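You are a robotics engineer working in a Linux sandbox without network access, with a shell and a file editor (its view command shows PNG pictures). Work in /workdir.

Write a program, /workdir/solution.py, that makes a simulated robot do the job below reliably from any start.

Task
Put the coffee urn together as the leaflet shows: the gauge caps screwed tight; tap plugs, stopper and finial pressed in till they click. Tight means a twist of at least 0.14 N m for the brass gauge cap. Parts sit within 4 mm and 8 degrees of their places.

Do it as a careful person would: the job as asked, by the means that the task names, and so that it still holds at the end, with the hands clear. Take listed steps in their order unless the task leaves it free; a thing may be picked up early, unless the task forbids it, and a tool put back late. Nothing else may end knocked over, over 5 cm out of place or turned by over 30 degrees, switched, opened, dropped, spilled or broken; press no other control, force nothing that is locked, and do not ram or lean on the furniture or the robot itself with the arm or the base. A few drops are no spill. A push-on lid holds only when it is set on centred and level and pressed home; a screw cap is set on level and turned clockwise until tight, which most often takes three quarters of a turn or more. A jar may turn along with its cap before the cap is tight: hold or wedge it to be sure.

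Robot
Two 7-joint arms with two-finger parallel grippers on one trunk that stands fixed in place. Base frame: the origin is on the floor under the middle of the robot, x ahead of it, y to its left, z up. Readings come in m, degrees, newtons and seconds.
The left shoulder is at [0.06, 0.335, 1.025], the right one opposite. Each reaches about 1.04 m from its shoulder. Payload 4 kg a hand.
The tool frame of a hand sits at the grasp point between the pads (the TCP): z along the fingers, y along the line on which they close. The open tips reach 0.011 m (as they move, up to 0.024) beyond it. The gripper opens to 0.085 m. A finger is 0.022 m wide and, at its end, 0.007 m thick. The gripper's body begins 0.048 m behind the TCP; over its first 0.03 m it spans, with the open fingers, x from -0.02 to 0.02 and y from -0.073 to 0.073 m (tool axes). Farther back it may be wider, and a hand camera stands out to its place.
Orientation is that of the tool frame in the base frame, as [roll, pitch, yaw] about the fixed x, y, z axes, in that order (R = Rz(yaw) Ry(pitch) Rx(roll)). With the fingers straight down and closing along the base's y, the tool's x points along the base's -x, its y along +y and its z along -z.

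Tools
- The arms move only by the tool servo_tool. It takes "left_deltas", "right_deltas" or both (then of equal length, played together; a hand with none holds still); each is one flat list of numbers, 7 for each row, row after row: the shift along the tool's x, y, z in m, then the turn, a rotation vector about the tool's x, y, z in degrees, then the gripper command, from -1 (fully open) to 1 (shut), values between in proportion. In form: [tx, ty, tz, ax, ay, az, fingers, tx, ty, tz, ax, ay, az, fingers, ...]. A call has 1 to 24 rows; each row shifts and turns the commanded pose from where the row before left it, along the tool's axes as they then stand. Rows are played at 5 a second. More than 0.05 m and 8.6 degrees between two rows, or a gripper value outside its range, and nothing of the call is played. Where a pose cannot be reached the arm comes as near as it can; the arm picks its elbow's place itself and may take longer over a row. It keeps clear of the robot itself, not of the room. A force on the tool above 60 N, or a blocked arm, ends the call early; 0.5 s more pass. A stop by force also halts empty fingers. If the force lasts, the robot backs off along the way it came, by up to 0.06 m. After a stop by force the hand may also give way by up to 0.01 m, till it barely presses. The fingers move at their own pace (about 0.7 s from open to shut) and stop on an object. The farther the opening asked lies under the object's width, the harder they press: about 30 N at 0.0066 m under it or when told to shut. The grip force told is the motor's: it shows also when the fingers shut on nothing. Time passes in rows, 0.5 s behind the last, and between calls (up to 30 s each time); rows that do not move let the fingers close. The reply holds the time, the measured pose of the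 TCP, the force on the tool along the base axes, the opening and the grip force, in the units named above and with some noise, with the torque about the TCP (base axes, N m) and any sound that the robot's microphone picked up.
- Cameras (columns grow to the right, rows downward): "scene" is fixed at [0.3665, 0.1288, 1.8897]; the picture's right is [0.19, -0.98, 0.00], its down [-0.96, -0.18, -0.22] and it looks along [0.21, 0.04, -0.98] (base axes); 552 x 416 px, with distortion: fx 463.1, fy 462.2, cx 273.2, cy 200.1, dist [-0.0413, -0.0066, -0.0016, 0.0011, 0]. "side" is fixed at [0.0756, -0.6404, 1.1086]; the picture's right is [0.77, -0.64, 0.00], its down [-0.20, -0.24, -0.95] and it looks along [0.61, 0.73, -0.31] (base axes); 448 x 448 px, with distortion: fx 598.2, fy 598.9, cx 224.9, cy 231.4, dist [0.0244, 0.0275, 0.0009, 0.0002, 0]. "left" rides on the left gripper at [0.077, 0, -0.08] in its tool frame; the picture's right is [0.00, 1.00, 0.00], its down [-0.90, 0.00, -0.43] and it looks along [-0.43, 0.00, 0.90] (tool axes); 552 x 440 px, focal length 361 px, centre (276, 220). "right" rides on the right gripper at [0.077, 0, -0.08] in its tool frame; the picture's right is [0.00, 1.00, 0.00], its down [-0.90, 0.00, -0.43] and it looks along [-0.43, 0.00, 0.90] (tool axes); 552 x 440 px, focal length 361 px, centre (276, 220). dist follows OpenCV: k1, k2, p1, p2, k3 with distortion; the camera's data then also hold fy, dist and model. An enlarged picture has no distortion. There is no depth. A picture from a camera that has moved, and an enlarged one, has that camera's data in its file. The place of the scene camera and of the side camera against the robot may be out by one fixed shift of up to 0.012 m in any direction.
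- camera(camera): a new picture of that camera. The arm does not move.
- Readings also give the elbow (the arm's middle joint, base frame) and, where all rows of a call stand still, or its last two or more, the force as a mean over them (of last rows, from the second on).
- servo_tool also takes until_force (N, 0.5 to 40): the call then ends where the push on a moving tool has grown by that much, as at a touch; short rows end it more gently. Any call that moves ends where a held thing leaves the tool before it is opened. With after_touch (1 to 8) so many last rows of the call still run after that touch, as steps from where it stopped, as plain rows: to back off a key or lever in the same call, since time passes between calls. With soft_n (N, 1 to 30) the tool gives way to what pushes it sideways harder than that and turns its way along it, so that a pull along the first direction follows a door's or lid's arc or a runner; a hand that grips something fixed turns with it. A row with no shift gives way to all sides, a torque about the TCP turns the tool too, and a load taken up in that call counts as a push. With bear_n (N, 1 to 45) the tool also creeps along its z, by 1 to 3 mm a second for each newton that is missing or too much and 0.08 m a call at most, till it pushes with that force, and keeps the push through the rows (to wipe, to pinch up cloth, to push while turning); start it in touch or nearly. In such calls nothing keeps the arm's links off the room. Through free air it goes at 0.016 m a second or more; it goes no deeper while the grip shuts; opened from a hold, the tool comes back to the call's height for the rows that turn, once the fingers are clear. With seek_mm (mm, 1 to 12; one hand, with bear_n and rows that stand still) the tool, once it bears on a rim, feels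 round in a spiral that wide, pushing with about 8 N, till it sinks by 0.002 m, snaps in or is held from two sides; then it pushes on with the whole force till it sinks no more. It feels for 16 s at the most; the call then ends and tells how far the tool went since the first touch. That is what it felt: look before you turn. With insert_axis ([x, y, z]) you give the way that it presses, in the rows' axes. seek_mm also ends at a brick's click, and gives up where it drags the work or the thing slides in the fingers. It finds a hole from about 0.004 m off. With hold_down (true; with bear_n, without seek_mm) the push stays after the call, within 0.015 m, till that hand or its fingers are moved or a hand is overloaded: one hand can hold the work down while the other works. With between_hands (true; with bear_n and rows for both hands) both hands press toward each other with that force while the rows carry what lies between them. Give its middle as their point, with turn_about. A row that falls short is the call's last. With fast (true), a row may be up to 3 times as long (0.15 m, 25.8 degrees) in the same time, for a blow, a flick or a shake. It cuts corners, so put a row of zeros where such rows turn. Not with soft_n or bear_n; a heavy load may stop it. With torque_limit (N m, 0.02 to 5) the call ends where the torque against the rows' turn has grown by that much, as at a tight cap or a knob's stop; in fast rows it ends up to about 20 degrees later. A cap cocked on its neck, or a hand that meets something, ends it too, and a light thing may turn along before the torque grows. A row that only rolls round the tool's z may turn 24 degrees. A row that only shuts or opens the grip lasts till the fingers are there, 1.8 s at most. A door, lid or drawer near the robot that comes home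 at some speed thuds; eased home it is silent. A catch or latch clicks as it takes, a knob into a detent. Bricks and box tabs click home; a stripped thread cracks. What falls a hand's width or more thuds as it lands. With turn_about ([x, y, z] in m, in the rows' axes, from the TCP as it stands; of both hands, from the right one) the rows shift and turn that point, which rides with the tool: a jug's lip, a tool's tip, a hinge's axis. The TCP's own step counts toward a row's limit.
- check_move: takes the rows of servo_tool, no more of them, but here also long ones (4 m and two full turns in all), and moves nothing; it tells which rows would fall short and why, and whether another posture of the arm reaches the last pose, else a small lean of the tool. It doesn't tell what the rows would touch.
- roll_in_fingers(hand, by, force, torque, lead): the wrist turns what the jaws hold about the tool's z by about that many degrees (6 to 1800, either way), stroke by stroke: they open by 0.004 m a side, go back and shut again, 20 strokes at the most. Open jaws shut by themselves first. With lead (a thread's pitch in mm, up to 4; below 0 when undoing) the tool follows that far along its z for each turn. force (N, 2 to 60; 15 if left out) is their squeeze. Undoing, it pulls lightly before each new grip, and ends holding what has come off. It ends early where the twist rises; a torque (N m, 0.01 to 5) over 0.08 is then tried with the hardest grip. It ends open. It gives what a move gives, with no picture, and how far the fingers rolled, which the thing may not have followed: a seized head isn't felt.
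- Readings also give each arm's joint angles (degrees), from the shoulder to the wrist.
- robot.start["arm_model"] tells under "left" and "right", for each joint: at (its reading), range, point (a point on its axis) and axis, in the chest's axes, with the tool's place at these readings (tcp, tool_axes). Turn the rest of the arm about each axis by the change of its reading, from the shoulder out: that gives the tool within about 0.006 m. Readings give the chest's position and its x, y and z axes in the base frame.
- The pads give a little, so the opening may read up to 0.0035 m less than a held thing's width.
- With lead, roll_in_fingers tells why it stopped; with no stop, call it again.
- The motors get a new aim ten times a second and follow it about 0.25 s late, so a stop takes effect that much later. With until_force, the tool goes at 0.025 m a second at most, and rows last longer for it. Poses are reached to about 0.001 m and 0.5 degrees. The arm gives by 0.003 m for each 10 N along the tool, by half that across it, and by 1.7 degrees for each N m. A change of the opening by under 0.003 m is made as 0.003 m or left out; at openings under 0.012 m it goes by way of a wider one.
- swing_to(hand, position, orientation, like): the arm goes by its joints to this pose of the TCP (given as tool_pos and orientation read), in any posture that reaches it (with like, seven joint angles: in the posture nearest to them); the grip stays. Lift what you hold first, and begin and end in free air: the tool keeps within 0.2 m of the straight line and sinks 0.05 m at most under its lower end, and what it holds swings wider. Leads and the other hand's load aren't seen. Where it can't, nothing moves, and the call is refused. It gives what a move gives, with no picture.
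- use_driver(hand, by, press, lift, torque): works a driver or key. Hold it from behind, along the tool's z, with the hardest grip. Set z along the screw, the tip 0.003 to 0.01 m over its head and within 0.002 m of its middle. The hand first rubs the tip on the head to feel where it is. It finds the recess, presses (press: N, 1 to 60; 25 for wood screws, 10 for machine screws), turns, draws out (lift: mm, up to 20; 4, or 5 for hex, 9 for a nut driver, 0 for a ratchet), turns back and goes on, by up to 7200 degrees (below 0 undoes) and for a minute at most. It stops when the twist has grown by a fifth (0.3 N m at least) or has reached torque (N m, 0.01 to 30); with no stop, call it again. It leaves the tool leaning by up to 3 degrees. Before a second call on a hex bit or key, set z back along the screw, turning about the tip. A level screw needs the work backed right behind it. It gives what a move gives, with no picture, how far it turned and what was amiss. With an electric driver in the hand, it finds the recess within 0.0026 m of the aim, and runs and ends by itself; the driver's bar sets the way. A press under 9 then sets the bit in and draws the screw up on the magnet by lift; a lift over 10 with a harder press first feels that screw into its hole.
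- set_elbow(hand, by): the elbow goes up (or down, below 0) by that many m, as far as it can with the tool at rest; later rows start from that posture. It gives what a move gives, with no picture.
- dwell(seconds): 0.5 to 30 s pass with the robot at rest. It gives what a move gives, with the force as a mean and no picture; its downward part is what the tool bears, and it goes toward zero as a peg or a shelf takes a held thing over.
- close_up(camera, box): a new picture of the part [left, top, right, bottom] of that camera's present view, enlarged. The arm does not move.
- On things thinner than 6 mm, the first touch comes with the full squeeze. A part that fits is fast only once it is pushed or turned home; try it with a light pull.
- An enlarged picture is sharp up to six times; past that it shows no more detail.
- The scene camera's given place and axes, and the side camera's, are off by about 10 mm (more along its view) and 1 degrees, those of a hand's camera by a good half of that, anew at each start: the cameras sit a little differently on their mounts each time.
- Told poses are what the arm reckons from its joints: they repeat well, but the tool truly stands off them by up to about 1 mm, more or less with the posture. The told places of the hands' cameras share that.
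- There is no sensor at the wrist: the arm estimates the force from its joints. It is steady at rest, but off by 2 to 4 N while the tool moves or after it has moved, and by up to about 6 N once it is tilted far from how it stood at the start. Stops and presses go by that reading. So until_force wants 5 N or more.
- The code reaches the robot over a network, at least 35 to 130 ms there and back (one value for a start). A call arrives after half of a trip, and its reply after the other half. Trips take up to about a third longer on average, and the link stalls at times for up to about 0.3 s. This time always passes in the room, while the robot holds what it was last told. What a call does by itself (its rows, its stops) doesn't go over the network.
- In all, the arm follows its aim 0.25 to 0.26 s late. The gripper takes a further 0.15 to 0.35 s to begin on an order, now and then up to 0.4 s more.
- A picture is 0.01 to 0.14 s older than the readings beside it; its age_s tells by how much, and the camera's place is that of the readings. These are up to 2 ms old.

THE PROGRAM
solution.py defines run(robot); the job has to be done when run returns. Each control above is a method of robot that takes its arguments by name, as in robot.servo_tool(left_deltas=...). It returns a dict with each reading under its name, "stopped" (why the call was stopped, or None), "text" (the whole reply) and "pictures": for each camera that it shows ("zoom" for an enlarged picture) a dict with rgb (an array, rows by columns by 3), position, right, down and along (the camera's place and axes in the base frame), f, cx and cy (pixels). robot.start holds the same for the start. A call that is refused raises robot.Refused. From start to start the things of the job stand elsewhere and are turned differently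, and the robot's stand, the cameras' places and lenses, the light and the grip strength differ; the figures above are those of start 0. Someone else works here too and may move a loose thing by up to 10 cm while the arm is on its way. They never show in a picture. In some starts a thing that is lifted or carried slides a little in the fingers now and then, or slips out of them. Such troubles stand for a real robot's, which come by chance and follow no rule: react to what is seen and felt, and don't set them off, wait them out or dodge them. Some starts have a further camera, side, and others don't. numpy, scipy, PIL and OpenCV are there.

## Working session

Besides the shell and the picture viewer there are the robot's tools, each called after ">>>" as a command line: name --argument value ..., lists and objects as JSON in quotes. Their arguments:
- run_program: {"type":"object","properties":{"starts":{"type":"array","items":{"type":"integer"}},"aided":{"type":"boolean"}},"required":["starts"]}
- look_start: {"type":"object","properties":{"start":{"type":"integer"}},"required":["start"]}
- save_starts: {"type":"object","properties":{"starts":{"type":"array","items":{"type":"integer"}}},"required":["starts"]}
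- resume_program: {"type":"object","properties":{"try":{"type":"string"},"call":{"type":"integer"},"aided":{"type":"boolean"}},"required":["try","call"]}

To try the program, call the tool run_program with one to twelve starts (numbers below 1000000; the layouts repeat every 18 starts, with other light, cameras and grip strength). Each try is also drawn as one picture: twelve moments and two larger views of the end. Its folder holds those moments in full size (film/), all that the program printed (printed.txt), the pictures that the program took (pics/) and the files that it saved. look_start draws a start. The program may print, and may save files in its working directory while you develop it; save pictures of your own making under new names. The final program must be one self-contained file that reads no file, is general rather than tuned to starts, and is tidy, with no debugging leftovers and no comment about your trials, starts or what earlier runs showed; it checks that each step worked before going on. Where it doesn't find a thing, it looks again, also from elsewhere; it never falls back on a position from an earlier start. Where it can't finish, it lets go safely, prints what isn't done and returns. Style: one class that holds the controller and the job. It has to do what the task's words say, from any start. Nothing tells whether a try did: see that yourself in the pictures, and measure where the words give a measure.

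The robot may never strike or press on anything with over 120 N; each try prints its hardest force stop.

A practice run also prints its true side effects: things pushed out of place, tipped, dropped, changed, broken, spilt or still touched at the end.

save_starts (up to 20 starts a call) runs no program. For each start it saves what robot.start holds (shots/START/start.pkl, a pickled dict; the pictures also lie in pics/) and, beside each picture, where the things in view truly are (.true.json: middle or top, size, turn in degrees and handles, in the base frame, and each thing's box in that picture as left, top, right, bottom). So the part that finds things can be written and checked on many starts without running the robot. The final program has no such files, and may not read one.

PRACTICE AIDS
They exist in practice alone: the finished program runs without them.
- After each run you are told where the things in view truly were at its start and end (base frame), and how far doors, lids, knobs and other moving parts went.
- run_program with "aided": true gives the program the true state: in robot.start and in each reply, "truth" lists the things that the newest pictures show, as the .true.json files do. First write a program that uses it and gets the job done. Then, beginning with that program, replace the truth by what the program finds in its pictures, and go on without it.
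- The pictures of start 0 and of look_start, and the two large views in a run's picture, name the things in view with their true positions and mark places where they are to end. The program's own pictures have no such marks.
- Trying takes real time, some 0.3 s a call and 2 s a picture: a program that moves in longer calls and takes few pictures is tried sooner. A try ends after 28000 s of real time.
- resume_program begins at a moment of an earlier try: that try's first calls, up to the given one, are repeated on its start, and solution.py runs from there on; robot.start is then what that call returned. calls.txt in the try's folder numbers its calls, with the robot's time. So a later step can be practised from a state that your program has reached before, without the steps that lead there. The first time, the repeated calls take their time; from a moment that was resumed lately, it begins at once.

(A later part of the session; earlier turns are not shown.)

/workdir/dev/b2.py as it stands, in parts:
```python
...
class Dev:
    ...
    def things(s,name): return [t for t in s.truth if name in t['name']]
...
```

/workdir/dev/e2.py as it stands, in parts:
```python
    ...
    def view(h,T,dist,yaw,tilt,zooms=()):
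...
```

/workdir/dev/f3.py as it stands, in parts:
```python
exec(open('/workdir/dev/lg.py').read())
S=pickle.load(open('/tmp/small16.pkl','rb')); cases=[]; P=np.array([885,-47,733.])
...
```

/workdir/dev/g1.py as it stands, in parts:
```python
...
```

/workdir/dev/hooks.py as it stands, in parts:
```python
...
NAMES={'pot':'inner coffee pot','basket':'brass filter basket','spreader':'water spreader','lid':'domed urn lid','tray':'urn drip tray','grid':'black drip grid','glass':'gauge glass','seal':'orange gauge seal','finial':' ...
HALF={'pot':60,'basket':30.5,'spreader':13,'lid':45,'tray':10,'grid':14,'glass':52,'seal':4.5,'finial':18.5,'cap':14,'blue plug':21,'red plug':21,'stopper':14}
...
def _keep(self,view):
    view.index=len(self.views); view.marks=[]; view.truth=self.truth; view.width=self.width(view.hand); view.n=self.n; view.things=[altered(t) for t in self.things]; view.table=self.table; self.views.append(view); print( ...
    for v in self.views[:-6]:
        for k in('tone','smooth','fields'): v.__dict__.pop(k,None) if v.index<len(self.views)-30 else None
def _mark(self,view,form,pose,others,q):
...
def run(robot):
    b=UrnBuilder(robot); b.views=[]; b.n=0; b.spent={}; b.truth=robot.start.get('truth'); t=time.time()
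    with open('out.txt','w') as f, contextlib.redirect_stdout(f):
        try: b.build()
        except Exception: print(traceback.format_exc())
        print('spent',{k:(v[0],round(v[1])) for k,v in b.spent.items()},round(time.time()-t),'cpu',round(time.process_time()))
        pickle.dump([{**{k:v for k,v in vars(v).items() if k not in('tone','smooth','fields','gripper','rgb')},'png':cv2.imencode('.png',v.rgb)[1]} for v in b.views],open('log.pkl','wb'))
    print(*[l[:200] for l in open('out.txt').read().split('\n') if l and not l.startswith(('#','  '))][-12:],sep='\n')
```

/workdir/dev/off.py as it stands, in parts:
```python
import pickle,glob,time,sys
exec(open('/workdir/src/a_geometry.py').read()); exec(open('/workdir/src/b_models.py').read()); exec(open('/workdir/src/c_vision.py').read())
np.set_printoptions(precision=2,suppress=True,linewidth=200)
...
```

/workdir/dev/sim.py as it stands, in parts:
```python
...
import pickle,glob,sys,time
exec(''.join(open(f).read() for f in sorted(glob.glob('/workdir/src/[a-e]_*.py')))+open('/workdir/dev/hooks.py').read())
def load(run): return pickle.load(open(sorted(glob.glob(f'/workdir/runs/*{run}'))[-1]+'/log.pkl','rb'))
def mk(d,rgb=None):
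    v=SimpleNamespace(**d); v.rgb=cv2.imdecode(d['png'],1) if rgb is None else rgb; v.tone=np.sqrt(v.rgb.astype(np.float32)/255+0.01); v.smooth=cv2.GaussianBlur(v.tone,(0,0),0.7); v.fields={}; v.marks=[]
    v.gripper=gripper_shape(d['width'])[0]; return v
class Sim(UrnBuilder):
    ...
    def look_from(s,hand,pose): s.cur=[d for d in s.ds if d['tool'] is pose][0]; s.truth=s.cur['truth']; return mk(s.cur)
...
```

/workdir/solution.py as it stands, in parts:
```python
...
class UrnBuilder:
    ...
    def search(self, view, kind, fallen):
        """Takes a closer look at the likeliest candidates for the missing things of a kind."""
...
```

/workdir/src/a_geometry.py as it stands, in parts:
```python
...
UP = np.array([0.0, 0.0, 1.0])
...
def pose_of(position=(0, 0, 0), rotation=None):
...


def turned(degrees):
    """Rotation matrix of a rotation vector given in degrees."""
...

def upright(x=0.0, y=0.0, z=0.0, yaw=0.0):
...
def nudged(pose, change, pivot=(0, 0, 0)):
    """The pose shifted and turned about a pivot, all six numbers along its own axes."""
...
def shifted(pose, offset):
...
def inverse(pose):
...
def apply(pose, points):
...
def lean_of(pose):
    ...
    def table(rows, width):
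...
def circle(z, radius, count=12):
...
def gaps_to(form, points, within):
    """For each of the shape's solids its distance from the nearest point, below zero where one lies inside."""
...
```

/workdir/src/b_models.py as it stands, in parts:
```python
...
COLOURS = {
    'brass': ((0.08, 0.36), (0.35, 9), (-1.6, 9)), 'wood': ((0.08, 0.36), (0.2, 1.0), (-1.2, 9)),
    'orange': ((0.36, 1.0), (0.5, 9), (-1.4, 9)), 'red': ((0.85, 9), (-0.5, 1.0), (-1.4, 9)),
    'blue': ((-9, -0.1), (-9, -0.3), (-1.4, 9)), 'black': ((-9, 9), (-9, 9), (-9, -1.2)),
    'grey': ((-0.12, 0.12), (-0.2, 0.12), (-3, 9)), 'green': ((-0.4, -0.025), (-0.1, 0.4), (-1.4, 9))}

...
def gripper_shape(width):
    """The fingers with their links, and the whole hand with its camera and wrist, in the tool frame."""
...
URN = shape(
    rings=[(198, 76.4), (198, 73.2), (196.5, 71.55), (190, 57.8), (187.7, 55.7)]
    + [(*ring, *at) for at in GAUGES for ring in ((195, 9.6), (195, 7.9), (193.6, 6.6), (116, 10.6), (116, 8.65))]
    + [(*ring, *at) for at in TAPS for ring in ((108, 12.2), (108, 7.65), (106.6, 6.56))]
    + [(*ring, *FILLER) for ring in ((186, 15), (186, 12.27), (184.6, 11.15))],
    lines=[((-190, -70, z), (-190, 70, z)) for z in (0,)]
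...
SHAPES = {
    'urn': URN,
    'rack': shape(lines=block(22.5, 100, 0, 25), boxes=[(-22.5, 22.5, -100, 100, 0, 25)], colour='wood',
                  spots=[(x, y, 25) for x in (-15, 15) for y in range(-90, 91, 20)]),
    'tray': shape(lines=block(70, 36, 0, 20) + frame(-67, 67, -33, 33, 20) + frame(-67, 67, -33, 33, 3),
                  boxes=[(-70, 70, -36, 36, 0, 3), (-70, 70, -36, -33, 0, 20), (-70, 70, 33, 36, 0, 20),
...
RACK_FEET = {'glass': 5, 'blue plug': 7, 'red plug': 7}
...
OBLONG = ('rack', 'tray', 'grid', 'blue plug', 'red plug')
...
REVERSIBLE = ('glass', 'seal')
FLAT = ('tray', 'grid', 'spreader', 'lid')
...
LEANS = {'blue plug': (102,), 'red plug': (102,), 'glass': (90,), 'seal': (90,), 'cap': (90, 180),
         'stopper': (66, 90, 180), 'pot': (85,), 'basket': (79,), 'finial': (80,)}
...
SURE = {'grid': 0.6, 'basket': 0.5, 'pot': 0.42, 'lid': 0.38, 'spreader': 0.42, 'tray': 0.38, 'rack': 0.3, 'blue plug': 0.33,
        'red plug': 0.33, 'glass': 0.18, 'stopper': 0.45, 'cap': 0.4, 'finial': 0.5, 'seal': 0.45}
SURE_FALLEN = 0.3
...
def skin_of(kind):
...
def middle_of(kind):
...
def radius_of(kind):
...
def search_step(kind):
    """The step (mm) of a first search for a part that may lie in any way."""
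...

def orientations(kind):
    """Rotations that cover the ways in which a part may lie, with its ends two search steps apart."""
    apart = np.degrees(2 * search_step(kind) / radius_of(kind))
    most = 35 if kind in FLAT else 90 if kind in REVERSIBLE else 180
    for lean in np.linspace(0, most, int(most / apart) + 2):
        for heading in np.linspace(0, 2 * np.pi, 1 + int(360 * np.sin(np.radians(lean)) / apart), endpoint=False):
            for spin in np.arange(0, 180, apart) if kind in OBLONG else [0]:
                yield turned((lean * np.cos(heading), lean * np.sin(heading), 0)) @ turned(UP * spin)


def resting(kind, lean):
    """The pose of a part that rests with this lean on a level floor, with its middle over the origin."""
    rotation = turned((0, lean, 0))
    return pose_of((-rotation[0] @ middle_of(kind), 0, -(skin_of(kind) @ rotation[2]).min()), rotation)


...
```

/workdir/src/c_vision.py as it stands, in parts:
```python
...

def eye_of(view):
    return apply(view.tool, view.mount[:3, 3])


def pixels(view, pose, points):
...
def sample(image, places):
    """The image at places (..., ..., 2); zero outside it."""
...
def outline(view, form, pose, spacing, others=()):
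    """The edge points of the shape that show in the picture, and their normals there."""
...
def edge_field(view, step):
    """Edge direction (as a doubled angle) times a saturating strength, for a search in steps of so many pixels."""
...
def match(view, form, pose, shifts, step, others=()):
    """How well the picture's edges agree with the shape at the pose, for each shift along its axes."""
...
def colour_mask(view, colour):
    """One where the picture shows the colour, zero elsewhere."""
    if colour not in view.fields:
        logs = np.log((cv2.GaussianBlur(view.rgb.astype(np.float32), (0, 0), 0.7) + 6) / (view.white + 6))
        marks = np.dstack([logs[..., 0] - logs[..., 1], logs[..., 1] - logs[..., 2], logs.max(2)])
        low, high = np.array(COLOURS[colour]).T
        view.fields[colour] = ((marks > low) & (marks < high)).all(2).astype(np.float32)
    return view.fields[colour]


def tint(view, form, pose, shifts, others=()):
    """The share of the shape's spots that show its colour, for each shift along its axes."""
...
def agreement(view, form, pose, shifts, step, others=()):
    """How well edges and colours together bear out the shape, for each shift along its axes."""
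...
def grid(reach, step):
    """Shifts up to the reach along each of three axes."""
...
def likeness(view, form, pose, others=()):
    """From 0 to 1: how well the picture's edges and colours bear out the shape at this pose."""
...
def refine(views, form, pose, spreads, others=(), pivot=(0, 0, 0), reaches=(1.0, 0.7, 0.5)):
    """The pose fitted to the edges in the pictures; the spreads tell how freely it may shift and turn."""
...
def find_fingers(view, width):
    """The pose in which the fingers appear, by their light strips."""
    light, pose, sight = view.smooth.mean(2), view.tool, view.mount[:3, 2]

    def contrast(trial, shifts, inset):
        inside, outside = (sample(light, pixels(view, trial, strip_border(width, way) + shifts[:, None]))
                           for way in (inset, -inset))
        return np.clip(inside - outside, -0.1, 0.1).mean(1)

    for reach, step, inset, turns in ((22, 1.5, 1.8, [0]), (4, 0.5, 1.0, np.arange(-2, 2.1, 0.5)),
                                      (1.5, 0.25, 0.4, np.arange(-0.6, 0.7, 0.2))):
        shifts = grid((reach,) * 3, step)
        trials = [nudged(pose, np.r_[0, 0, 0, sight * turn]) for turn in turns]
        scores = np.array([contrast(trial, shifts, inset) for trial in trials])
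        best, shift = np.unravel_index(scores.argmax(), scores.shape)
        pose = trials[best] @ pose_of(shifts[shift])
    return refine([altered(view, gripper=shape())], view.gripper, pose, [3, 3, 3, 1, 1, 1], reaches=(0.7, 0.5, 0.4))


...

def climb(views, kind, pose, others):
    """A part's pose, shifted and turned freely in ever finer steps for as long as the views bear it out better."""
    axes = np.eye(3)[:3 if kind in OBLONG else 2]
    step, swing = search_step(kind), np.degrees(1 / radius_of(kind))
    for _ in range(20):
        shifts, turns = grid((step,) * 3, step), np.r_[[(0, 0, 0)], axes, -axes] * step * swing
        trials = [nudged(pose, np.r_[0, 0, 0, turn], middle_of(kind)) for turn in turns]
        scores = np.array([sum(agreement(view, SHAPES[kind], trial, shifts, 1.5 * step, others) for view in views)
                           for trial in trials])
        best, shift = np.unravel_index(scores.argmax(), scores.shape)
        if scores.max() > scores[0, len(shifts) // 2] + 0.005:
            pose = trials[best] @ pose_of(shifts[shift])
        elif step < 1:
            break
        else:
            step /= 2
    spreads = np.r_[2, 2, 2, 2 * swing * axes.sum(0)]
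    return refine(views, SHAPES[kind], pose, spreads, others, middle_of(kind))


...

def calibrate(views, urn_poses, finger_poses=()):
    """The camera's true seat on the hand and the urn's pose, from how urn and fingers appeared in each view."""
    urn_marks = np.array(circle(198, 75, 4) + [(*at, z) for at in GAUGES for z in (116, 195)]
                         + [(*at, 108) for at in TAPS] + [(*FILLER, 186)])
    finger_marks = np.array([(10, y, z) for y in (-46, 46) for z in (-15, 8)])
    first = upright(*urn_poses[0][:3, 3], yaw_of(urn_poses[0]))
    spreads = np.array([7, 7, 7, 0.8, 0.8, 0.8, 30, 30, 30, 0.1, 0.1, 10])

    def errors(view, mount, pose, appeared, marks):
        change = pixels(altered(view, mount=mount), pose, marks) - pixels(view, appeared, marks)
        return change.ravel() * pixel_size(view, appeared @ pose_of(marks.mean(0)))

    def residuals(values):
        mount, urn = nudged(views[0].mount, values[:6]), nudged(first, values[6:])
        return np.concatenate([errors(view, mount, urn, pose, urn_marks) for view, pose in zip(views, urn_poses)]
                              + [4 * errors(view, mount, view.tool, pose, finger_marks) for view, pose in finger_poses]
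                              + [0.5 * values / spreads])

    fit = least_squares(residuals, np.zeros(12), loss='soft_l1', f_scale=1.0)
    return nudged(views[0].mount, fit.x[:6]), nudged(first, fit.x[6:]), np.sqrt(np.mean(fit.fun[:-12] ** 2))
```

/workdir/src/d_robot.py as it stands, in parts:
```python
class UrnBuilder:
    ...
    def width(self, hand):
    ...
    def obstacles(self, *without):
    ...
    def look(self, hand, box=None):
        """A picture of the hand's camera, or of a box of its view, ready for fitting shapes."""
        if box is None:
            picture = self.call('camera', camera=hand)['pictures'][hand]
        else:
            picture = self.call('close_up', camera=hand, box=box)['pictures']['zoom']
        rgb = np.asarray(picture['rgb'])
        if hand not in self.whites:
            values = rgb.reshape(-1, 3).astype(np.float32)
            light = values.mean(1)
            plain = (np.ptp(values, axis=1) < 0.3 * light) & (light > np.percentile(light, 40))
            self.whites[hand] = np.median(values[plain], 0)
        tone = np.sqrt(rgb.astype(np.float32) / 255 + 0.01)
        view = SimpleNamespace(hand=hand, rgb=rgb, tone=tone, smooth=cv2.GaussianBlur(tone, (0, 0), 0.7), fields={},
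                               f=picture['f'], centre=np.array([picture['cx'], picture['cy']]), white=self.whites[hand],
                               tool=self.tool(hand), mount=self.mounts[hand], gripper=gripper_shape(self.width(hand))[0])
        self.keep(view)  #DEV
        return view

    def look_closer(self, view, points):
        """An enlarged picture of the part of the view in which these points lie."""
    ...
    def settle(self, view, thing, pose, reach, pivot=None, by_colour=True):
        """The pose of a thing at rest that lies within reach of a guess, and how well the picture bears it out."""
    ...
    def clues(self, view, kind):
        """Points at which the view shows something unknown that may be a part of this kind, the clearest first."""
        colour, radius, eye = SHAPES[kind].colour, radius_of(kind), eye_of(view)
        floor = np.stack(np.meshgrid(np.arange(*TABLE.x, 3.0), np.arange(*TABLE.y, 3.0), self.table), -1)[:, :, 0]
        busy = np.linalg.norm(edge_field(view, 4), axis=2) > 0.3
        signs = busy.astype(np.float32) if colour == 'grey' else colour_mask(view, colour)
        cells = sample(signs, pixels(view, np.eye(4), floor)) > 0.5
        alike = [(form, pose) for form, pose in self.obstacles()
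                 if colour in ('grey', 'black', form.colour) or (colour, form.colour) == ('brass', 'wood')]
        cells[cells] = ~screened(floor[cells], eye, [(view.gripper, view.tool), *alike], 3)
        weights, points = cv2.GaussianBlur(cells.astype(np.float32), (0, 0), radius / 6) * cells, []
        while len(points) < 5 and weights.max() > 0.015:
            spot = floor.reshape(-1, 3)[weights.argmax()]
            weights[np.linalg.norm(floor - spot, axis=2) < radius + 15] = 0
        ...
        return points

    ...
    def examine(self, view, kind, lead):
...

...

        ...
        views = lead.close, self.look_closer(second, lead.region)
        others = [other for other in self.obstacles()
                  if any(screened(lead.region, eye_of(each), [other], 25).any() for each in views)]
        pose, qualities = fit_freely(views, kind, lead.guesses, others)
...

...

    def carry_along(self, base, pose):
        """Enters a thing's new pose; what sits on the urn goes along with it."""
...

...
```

View /workdir/v/a.png

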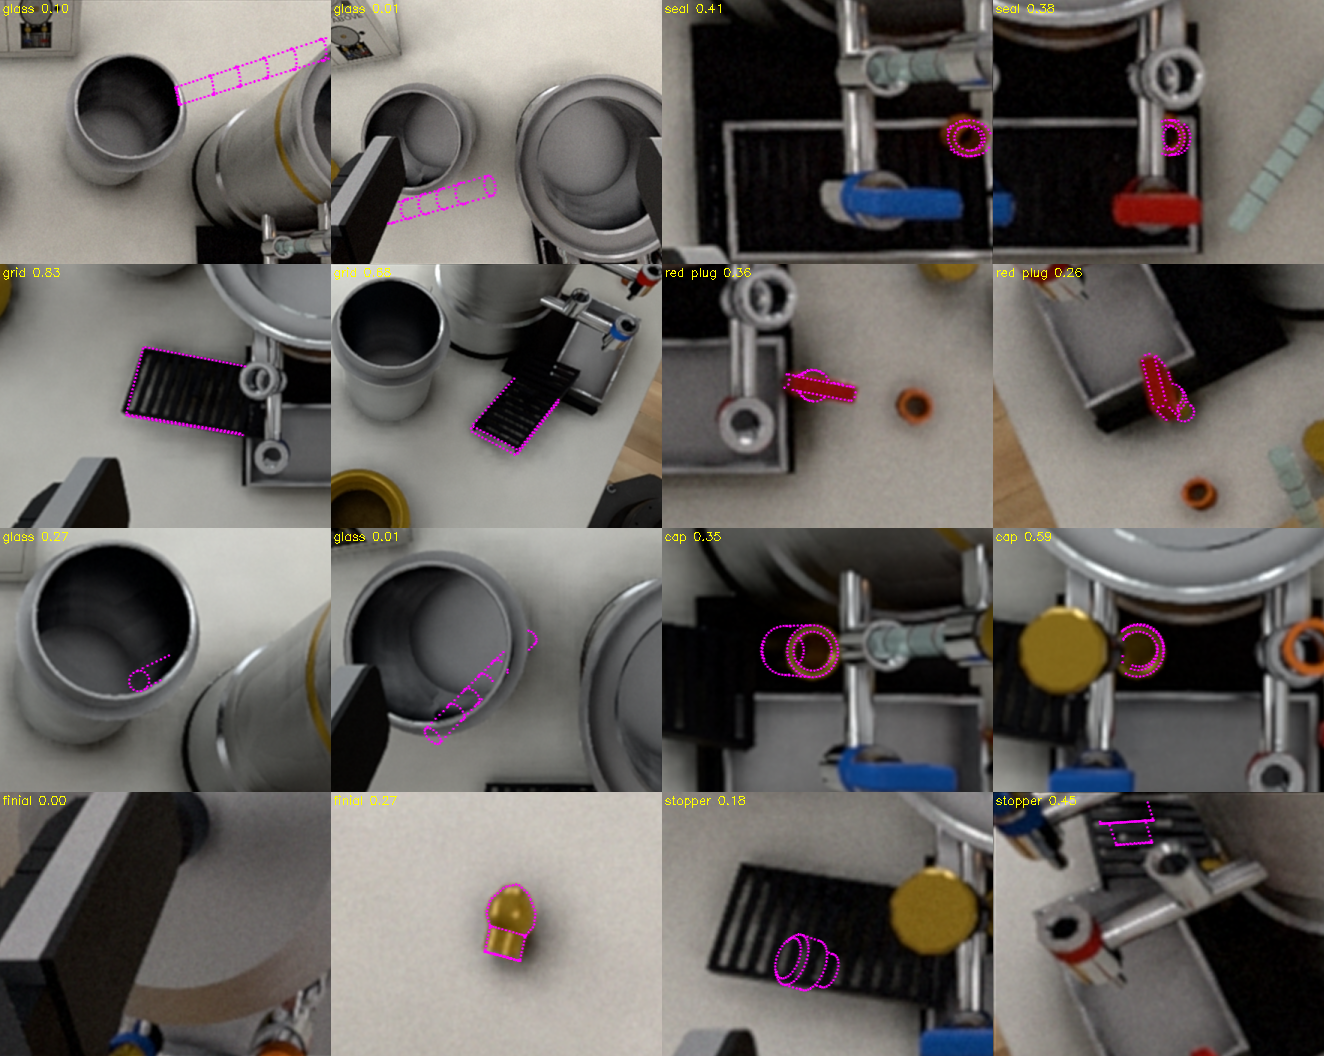

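```bash
cd /workdir && cat > dev/g2.py <<'E'
exec(open('/workdir/dev/sim.py').read())
C=pickle.load(open('/tmp/cases.pkl','rb')); ims=[]
for name,i in(('glass lying',0),('glass lean',0),('glass lean',2)):
    v=mk(C[name][1][i]); logs=np.log((cv2.GaussianBlur(v.rgb.astype(np.float32),(0,0),.7)+6)/(v.white+6)); rg=logs[...,0]-logs[...,1]; gb=logs[...,1]-logs[...,2]
    im=v.rgb[...,::-1].copy(); ok=(logs.max(2)>-1.4)&(gb>-.1)&(gb<.4)
    im[ok&(rg<-.025)]=(255,0,0); im[ok&(rg<-.06)]=(0,255,255); im[ok&(rg<-.1)]=(0,0,255); ims.append(im)
kind,ds=C['glass lying']; s=Sim(ds,kind); v=s.look_from('right',s.ds[0]['tool'])
pose=max((upright(583,-16,720,y)@resting('glass',90) for y in range(0,360,1)),key=lambda p:likeness(v,SHAPES['glass'],p))
c=s.look_closer(v,apply(pose,skin_of('glass'))); pose=refine([c],SHAPES['glass'],pose,[2,2,2,2,2,0],pivot=(0,0,52),reaches=(2,1,.7))
z=np.zeros((1,3)); print(likeness(c,SHAPES['glass'],pose),tint(c,SHAPES['glass'],pose,z),match(c,SHAPES['glass'],pose,z,1))
L=load('048_start15'); 
for d in L[104:237]:
    if d['f']>900 and d['hand']=='right':
        w=SimpleNamespace(**d); p=pixels(w,pose,np.array([[0,0,0],[0,0,104.]]))
        if (p>0).all() and (p<(552,440)).all(): c=mk(d); print('real',likeness(c,SHAPES['glass'],pose)); break
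im=c.rgb[...,::-1].copy()
for u in pixels(c,pose,outline(c,SHAPES['glass'],pose,2)[0]): cv2.circle(im,(int(u[0]),int(u[1])),1,(255,0,255),-1)
ims.append(im)
cv2.imwrite('v/a.png',np.vstack([np.hstack(ims[:2]),np.hstack(ims[2:])]))
E
python3 dev/g2.py
```

```text
0.13525540613773382 [0.89] [0.14]
```

View /workdir/v/a.png

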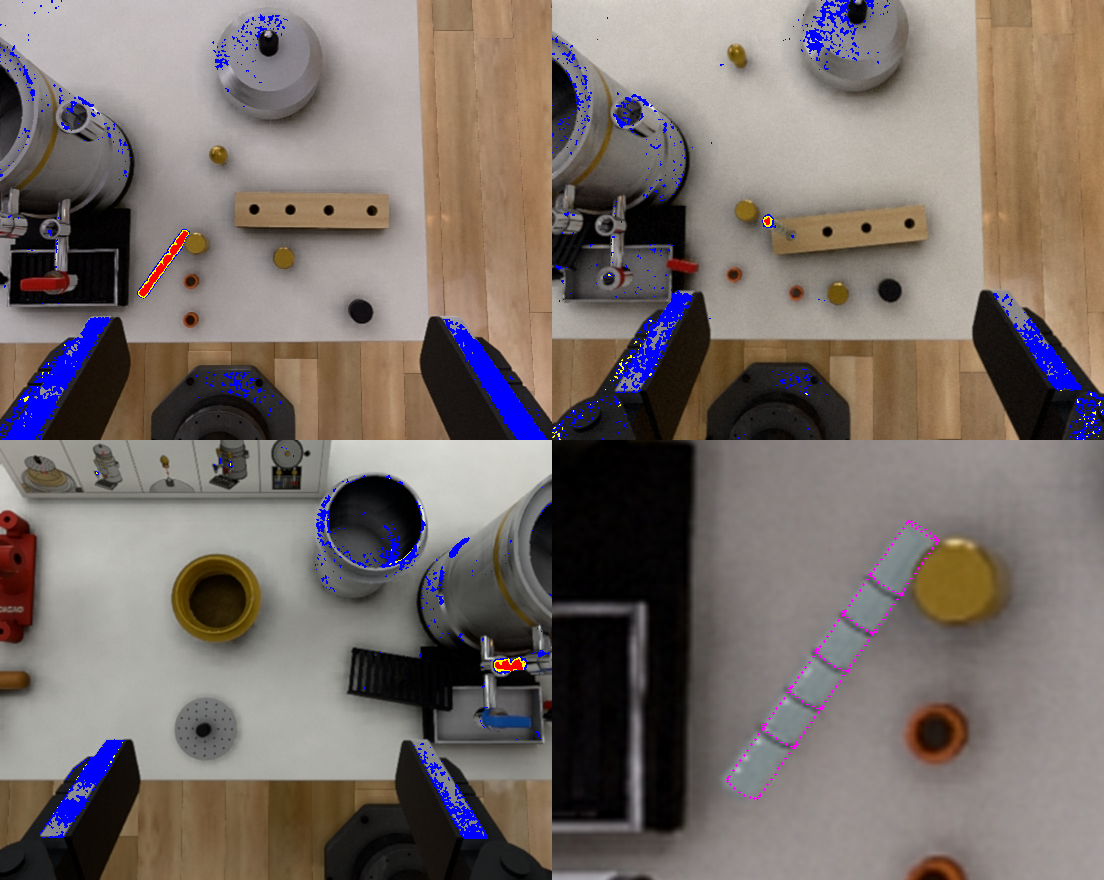

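```bash
cd /workdir && python3 - <<'E'
def sub(path, old, new, cnt=1):
    s=open(path).read(); assert s.count(old)>=1,(path,old); open(path,'w').write(s.replace(old,new) if cnt==0 else s.replace(old,new,cnt))
def cut(path, a, b, new):
    s=open(path).read(); i=s.index(a); j=s.index(b,i) if b else len(s); open(path,'w').write(s[:i]+new+s[j:])
A,B,C,D,E='src/a_geometry.py','src/b_models.py','src/c_vision.py','src/d_robot.py','src/e_job.py'
sub(C,'''def eye_of(view):''','''def developed(rgb, white):
    """A picture's tones for finding edges, and its hues. The fourth tone is the faint green by which glass shows."""
    logs = np.log((cv2.GaussianBlur(rgb.astype(np.float32), (0, 0), 0.7) + 6) / (white + 6))
    hues = np.dstack([logs[..., 0] - logs[..., 1], logs[..., 1] - logs[..., 2], logs.max(2)])
    green = np.clip(-0.03 - hues[..., 0], 0, 0.08) * np.clip(hues[..., 2] + 1.4, 0, 1)
    tone = np.dstack([np.sqrt(rgb / 255 + 0.01), 2 * green]).astype(np.float32)
    return dict(rgb=rgb, hues=hues, tone=tone, smooth=cv2.GaussianBlur(tone, (0, 0), 0.7), fields={})


def eye_of(view):''')
cut(C,"        logs = np.log((cv2.GaussianBlur(view.rgb","    return view.fields[colour]",'''        low, high = np.array(COLOURS[colour]).T
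        view.fields[colour] = ((view.hues > low) & (view.hues < high)).all(2).astype(np.float32)
''')
sub(C,"view.smooth.mean(2)","view.smooth[..., :3].mean(2)")
cut(D,"        tone = np.sqrt(rgb.astype","        self.keep(view)",'''        view = SimpleNamespace(hand=hand, f=picture['f'], centre=np.array([picture['cx'], picture['cy']]),
                               tool=self.tool(hand), mount=self.mounts[hand], gripper=gripper_shape(self.width(hand))[0],
                               **developed(rgb, self.whites[hand]))
''')
sub(B,"'green': ((-0.4, -0.025)","'green': ((-0.4, -0.055)")
sub('dev/hooks.py',"view.n=self.n;","view.n=self.n; view.white=self.whites[view.hand];")
sub('dev/hooks.py',"for k in('tone','smooth','fields')","for k in('tone','smooth','fields','hues')")
sub('dev/hooks.py',"not in('tone','smooth','fields',","not in('tone','smooth','fields','hues',")
cut('dev/sim.py',"    v=SimpleNamespace(**d); v.rgb","    v.gripper","    v=SimpleNamespace(**{**d,**developed(cv2.imdecode(d['png'],1) if rgb is None else rgb,d['white'])}); v.marks=[]\n")
cut('dev/lg.py',"    v=SimpleNamespace(**d); v.rgb","    v.gripper","    v=SimpleNamespace(**{**d,**developed(cv2.imdecode(d['png'],1),d['white'])})\n")
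E
cat > dev/g3.py <<'E'
exec(open('/workdir/dev/sim.py').read())
z=np.zeros((1,3))
for run in ['047_start0','047_start15','047_start16','047_start17','045_start10','045_start11','045_start13','045_start14']:
    L=load(run); out=[]; oth=[]
    for d in L:
        for k,pose,q,px in d['marks']:
            t=[np.linalg.norm(np.array(t['centre'])*1000-apply(pose,(0,0,HALF[k]))) for t in d['truth'] if t['name']==NAMES.get(k)]
            if k=='glass' and min(t,default=9)<3 and q>.1:
                v=mk(d); v.mount=d['mount']; o=[(SHAPES['rack'],m[1]) for e in L[10:22] for m in e['marks'] if m[0]=='rack'][-1:]+[(URN,m[1]) for e in L[:5] for m in e['marks'] if m[0]=='urn'][-1:]
                out.append(f"{q*100:.0f}>{likeness(v,SHAPES[k],pose,o)*100:.0f}({tint(v,SHAPES[k],pose,z,o)[0]*10:.0f})")
            if k in('cap','finial') and min(t,default=9)<3 and d['f']>900:
                v=mk(d); s=Sim.__new__(Sim); s.things=[]; s.held=None
                oth.append(k+' %.2f/%.2f'%tuple(s.settle(v,SimpleNamespace(kind=r),pose,4.5)[1] for r in('cap','finial')))
    print(run,*out); print('    ',*oth)
E
python3 dev/g3.py
```

```text
047_start0 21>15(3) 28>33(6) 22>18(3) 22>16(3) 19>17(3) 25>9(0) 39>26(4) 39>26(4) 58>60(8) 60>59(7) 70>72(10) 70>71(10) 37>40(9) 25>12(1) 50>52(8) 63>61(7) 72>75(10) 73>74(10) 47>63(10) 27>35(8)
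     cap 0.49/0.39 cap 0.51/0.44 finial 0.31/0.78
047_start15 18>9(1) 35>30(5) 18>13(2) 15>8(1) 16>12(1) 47>48(7) 54>57(7) 67>70(10) 68>69(10) 52>60(10) 23>30(9) 26>20(4) 51>45(7) 50>52(8) 55>57(8) 59>63(7) 60>65(10) 61>66(9) 50>53(9) 22>28(9)
     cap 0.61/0.40 cap 0.63/0.56 finial 0.32/0.71
047_start16 22>18(4) 42>43(8) 23>17(3) 26>21(6) 23>9(0) 25>9(0) 46>44(6) 60>61(7) 71>72(10) 67>69(10) 40>45(9) 41>34(4) 58>60(8) 61>66(10) 72>74(10) 55>60(10) 18>17(7)
     cap 0.49/0.44 cap 0.65/0.60 finial 0.29/0.63
047_start17 17>12(2) 33>29(5) 14>11(2) 64>64(7) 61>63(9) 61>66(10) 59>63(10) 45>64(9) 25>25(6) 25>17(4) 47>42(7) 47>42(7) 53>57(7) 56>63(9) 59>67(10) 61>67(10) 50>65(10) 22>24(9)
     cap 0.53/0.37 cap 0.53/0.43 finial 0.33/0.73
045_start10 24>19(4) 25>18(5) 45>46(8) 49>51(8) 57>61(8) 62>65(10) 20>16(5) 34>34(6) 48>48(7) 53>53(10) 37>37(9)
     cap 0.50/0.41
045_start11 23>25(10) 33>23(5) 45>47(10) 47>47(8) 55>53(7) 50>54(9) 25>31(10) 38>22(3) 57>58(7) 50>62(8) 27>28(8)
     cap 0.57/0.41 cap 0.64/0.56 finial 0.29/0.72 cap 0.63/0.53
045_start13 27>17(2) 21>10(1) 44>52(7) 46>49(7) 31>18(2) 15>9(1) 32>19(2) 15>7(0) 31>17(2) 18>9(1) 66>68(8) 53>55(10) 20>27(10) 18>7(0) 63>65(8) 53>54(9)
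     cap 0.46/0.43 cap 0.54/0.43 finial 0.30/0.70
045_start14 28>16(1) 23>17(2) 41>30(4) 44>29(3) 27>9(0) 13>7(0) 26>10(0) 18>11(1) 21>11(0) 15>7(0) 49>50(6) 62>74(10) 26>32(8) 23>10(0) 53>54(6) 59>68(10) 28>34(9)
     cap 0.66/0.38 cap 0.50/0.42 finial 0.29/0.75
```

```bash
cd /workdir && cat > dev/ed.py <<'E'
def sub(path, old, new, cnt=1):
    s=open(path).read(); assert s.count(old)>=1,(path,old); open(path,'w').write(s.replace(old,new) if cnt==0 else s.replace(old,new,cnt))
def cut(path, a, b, new):
    s=open(path).read(); i=s.index(a); j=s.index(b,i) if b else len(s); open(path,'w').write(s[:i]+new+s[j:])
A,B,C,D,E=['/workdir/src/'+n for n in('a_geometry.py','b_models.py','c_vision.py','d_robot.py','e_job.py')]
E
python3 - <<'E'
exec(open('/workdir/dev/ed.py').read())
sub(B,"'green': ((-0.4, -0.055)","'green': ((-0.4, -0.025)")
sub(B,"'glass': 0.18","'glass': 0.17")
cut(B,"def orientations(","def resting(",'''def orientations(kind):
    """Rotations that cover the ways in which a part may lie, near enough to one another for a first search."""
    apart = np.degrees(2.4 * search_step(kind) / radius_of(kind))
    most, tilt = (30, 15) if kind in FLAT else (90 if kind in REVERSIBLE else 180, apart)
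    for lean in np.linspace(0, most, int(np.ceil(most / tilt)) + 1):
        for heading in np.linspace(0, 2 * np.pi, 1 + int(360 * np.sin(np.radians(lean)) / tilt), endpoint=False):
            for spin in np.arange(0, 180, apart) if kind in OBLONG else [0]:
                yield turned((lean * np.cos(heading), lean * np.sin(heading), 0)) @ turned(UP * spin)


''')
cut(C,"def climb(","def calibrate(",'''def plausibility(views, kind, pose, shifts, step, floor):
    """The views' agreement with a part for each shift along its axes, less where it would sink into the floor."""
    sunk = floor - 2 - apply(pose, skin_of(kind))[:, 2].min() - shifts @ pose[2, :3]
    return sum(agreement(view, SHAPES[kind], pose, shifts, step) for view in views) - 0.04 * np.maximum(sunk, 0)


def climb(views, kind, pose, floor):
    """A part's pose, shifted and turned freely in ever finer steps for as long as the views bear it out better."""
    axes = np.eye(3)[:3 if kind in OBLONG else 2]
    step, swing = search_step(kind), np.degrees(1 / radius_of(kind))
    for _ in range(25):
        shifts, turns = grid((step,) * 3, step), np.r_[[(0, 0, 0)], axes, -axes] * step * swing
        trials = [nudged(pose, np.r_[0, 0, 0, turn], middle_of(kind)) for turn in turns]
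        scores = np.array([plausibility(views, kind, trial, shifts, 1.5 * step, floor) for trial in trials])
        best, shift = np.unravel_index(scores.argmax(), scores.shape)
        if scores.max() > scores[0, len(shifts) // 2] + 0.005:
            pose = trials[best] @ pose_of(shifts[shift])
        elif step < 1:
            break
        else:
            step /= 2
    spreads = np.r_[1, 1, 1, swing * axes.sum(0)]
    return refine(views, SHAPES[kind], pose, spreads, pivot=middle_of(kind))


def fit_freely(views, kind, guesses, floor):
    """The pose that two views bear out best, from scored guesses that lack the depth in the first."""
    fits = []
    for score, pose in guesses:
        sight = middle_of(kind) - apply(inverse(pose), eye_of(views[0]))
        shifts = np.outer(np.arange(-1, 1, 0.03) * (radius_of(kind) + 15), sight / np.linalg.norm(sight))
        scores = plausibility(views[1:], kind, pose, shifts, search_step(kind), floor) / 2
        fits.append((score + scores.max(), pose @ pose_of(shifts[scores.argmax()])))
    poses = [climb(views, kind, pose, floor) for _, pose in sorted(fits, key=lambda fit: -fit[0])[:8]]
    return max(poses, key=lambda pose: plausibility(views, kind, pose, np.zeros((1, 3)), 1, floor)[0])


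''')
cut(D,"        busy = np.linalg.norm","        alike = [",'''        signs = {'grey': np.linalg.norm(edge_field(view, 4), axis=2) - 0.3, 'green': view.tone[..., 3] - 0.06}
        cells = sample(signs.get(colour, colour_mask(view, colour) - 0.5), pixels(view, np.eye(4), floor)) > 0
''')
cut(D,"        others = [other for other in self.obstacles()\n","    def carry_along",'''        pose = fit_freely(views, kind, lead.guesses, self.table)
        qualities = [likeness(each, form, pose, self.obstacles()) for each in views]
        for each, quality in zip(views, qualities): self.mark(each, form, pose, self.obstacles(), quality)  #DEV
        pose = self.brought_to_rest(kind, pose, eye_of(view))
        self.note('examined', kind, apply(pose, middle_of(kind)), lean_of(pose), qualities, self.could_rest(kind, pose), self.true(kind, pose))  #DEV
        found = np.mean(qualities) > SURE_FALLEN and min(qualities) > 0.6 * SURE_FALLEN and self.could_rest(kind, pose)
        if found:
            self.things.append(SimpleNamespace(kind=kind, seated=False, pose=pose))
        return found

    def brought_to_rest(self, kind, pose, eye):
        """A measured pose, set right where it is near a lean at which the part rests, or near the table."""
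        lean = min((0, *LEANS.get(kind, ())), key=lambda lean: abs(lean - lean_of(pose)))
        if abs(lean - lean_of(pose)) < 1 + np.degrees(1 / radius_of(kind)):
            axis = np.cross(UP, pose[:3, 2]) @ pose[:3, :3]
            turn = axis / (np.linalg.norm(axis) + 1e-9) * (lean - lean_of(pose))
            pose = nudged(pose, np.r_[0, 0, 0, turn], middle_of(kind))
        height = apply(pose, skin_of(kind))[:, 2].min() - self.table
        sight = apply(pose, middle_of(kind)) - eye
        return shifted(pose, -sight / sight[2] * height) if -5 < height < 2.5 else pose

    def could_rest(self, kind, pose):
        """Whether a part with this pose would touch the table or a known thing, and lie inside of neither."""
        points = apply(pose, skin_of(kind))
        gaps = [points[:, 2].min() - self.table]
        for thing in self.things:
            gap = min(gaps_to(SHAPES[thing.kind], apply(inverse(thing.pose), points), 6), default=6)
            if thing.kind == kind and np.linalg.norm(apply(thing.pose, middle_of(kind)) - apply(pose, middle_of(kind))) < 8:
                return False
            gaps.append(max(gap, 0) if thing.kind == 'rack' and kind in RACK_FEET and lean_of(pose) < 25 else gap)
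        return -5 < min(gaps) < 6

''')
E
python3 dev/g1.py 2>&1 | grep -v ' lead' | cut -c1-170
```

```text
glass lying 11 [[0.623, 0.15, 0.875], [0.583, -0.016, 0.726]]
   examined glass [623.4 67.9 899.0] 8.78 (0.33 0.35) True | true-est [-0.4 82.1 -24.0] tilt 0
  view right [ 601. -164. 1211.] 6 s
seal on grid 11 [[0.594, 0.054, 0.747], [0.622, 0.15, 0.919]]
   examined seal [592.0 50.3 745.3] 26.42 (0.41 0.40) True | true-est [2.0 3.7 1.7] tilt 8
  view left [ 600.  385. 1209.] 3 s
grid 11 [[0.615, 0.221, 0.746]]
   examined grid [615.3 219.8 745.4] 19.30 (0.81 0.63) True | true-est [-0.3 1.2 0.6] tilt 19
  view left [ 620.  110. 1219.] 16 s
red 11 [[0.576, 0.023, 0.741]]
   examined red plug [575.4 23.6 740.2] 0.00 (0.36 0.25) True | true-est [0.6 -0.6 0.7] tilt 3
  view right [ 619.  110. 1220.] 17 s
glass lean 11 [[0.621, -0.106, 0.777], [0.624, 0.149, 0.875]]
   examined glass [621.9 64.8 883.0] 9.27 (0.17 0.34) True | true-est [2.1 84.2 -8.0] tilt 0
   examined glass [612.1 -112.7 780.3] 24.28 (0.09 0.47) True | true-est [8.9 6.7 -3.3] tilt 11
  view right [ 601. -166. 1209.] 7 s
   examined glass [606.1 141.6 938.8] 18.10 (0.37 0.00) False | true-est [17.9 7.4 -63.8] tilt 0
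  view right [ 621.  111. 1219.] 5 s
   examined glass [608.1 133.2 809.4] 33.60 (0.11 0.09) False | true-est [15.9 15.8 65.6] tilt 34
  view left [ 600.  385. 1210.] 5 s
cap 11 [[0.622, 0.152, 0.924], [0.626, 0.139, 0.74]]
   examined cap [624.9 139.3 739.4] 175.94 (0.35 0.59) True | true-est [1.1 -0.3 0.6] tilt 8
  view left [ 600.  385. 1210.] 6 s
finial 11 [[0.885, -0.047, 0.733]]
   examined finial [620.9 132.7 862.2] 11.89 (0.59 0.00) True | true-est [264.1 -179.6 -129.7] tilt 80
   examined finial [883.2 -47.1 731.2] 80.00 (0.38 0.27) True | true-est [1.3 0.3 1.7] tilt 0
  view right [ 618.  110. 1219.] 14 s
stopper floor 11 [[-0.54, -1.458, 0.015]]
   examined stopper [616.7 268.3 768.0] 70.88 (0.27 0.55) False | true-est [-1156.7 -1726.3 -753.0] tilt 19
   examined stopper [616.2 280.0 741.7] 66.00 (0.32 0.60) False | true-est [-1156.2 -1738.0 -726.7] tilt 24
   examined stopper [596.7 249.6 749.2] 108.11 (0.26 0.00) False | true-est [-1136.7 -1707.6 -734.2] tilt 18
  view right [ 619.  110. 1219.] 17 s
   examined stopper [718.0 38.5 743.8] 107.24 (0.31 0.46) False | true-est [-1258.0 -1496.5 -728.8] tilt 17
   examined stopper [712.1 13.5 898.0] 156.05 (0.15 0.09) True | true-est [-1226.1 -1341.5 -883.0] tilt 66
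  view right [ 761. -149. 1180.] 8 s
   examined stopper [625.7 134.0 745.8] 151.00 (0.30 0.63) True | true-est [-1165.7 -1592.0 -730.8] tilt 61
  view left [ 761.  370. 1179.] 9 s
```

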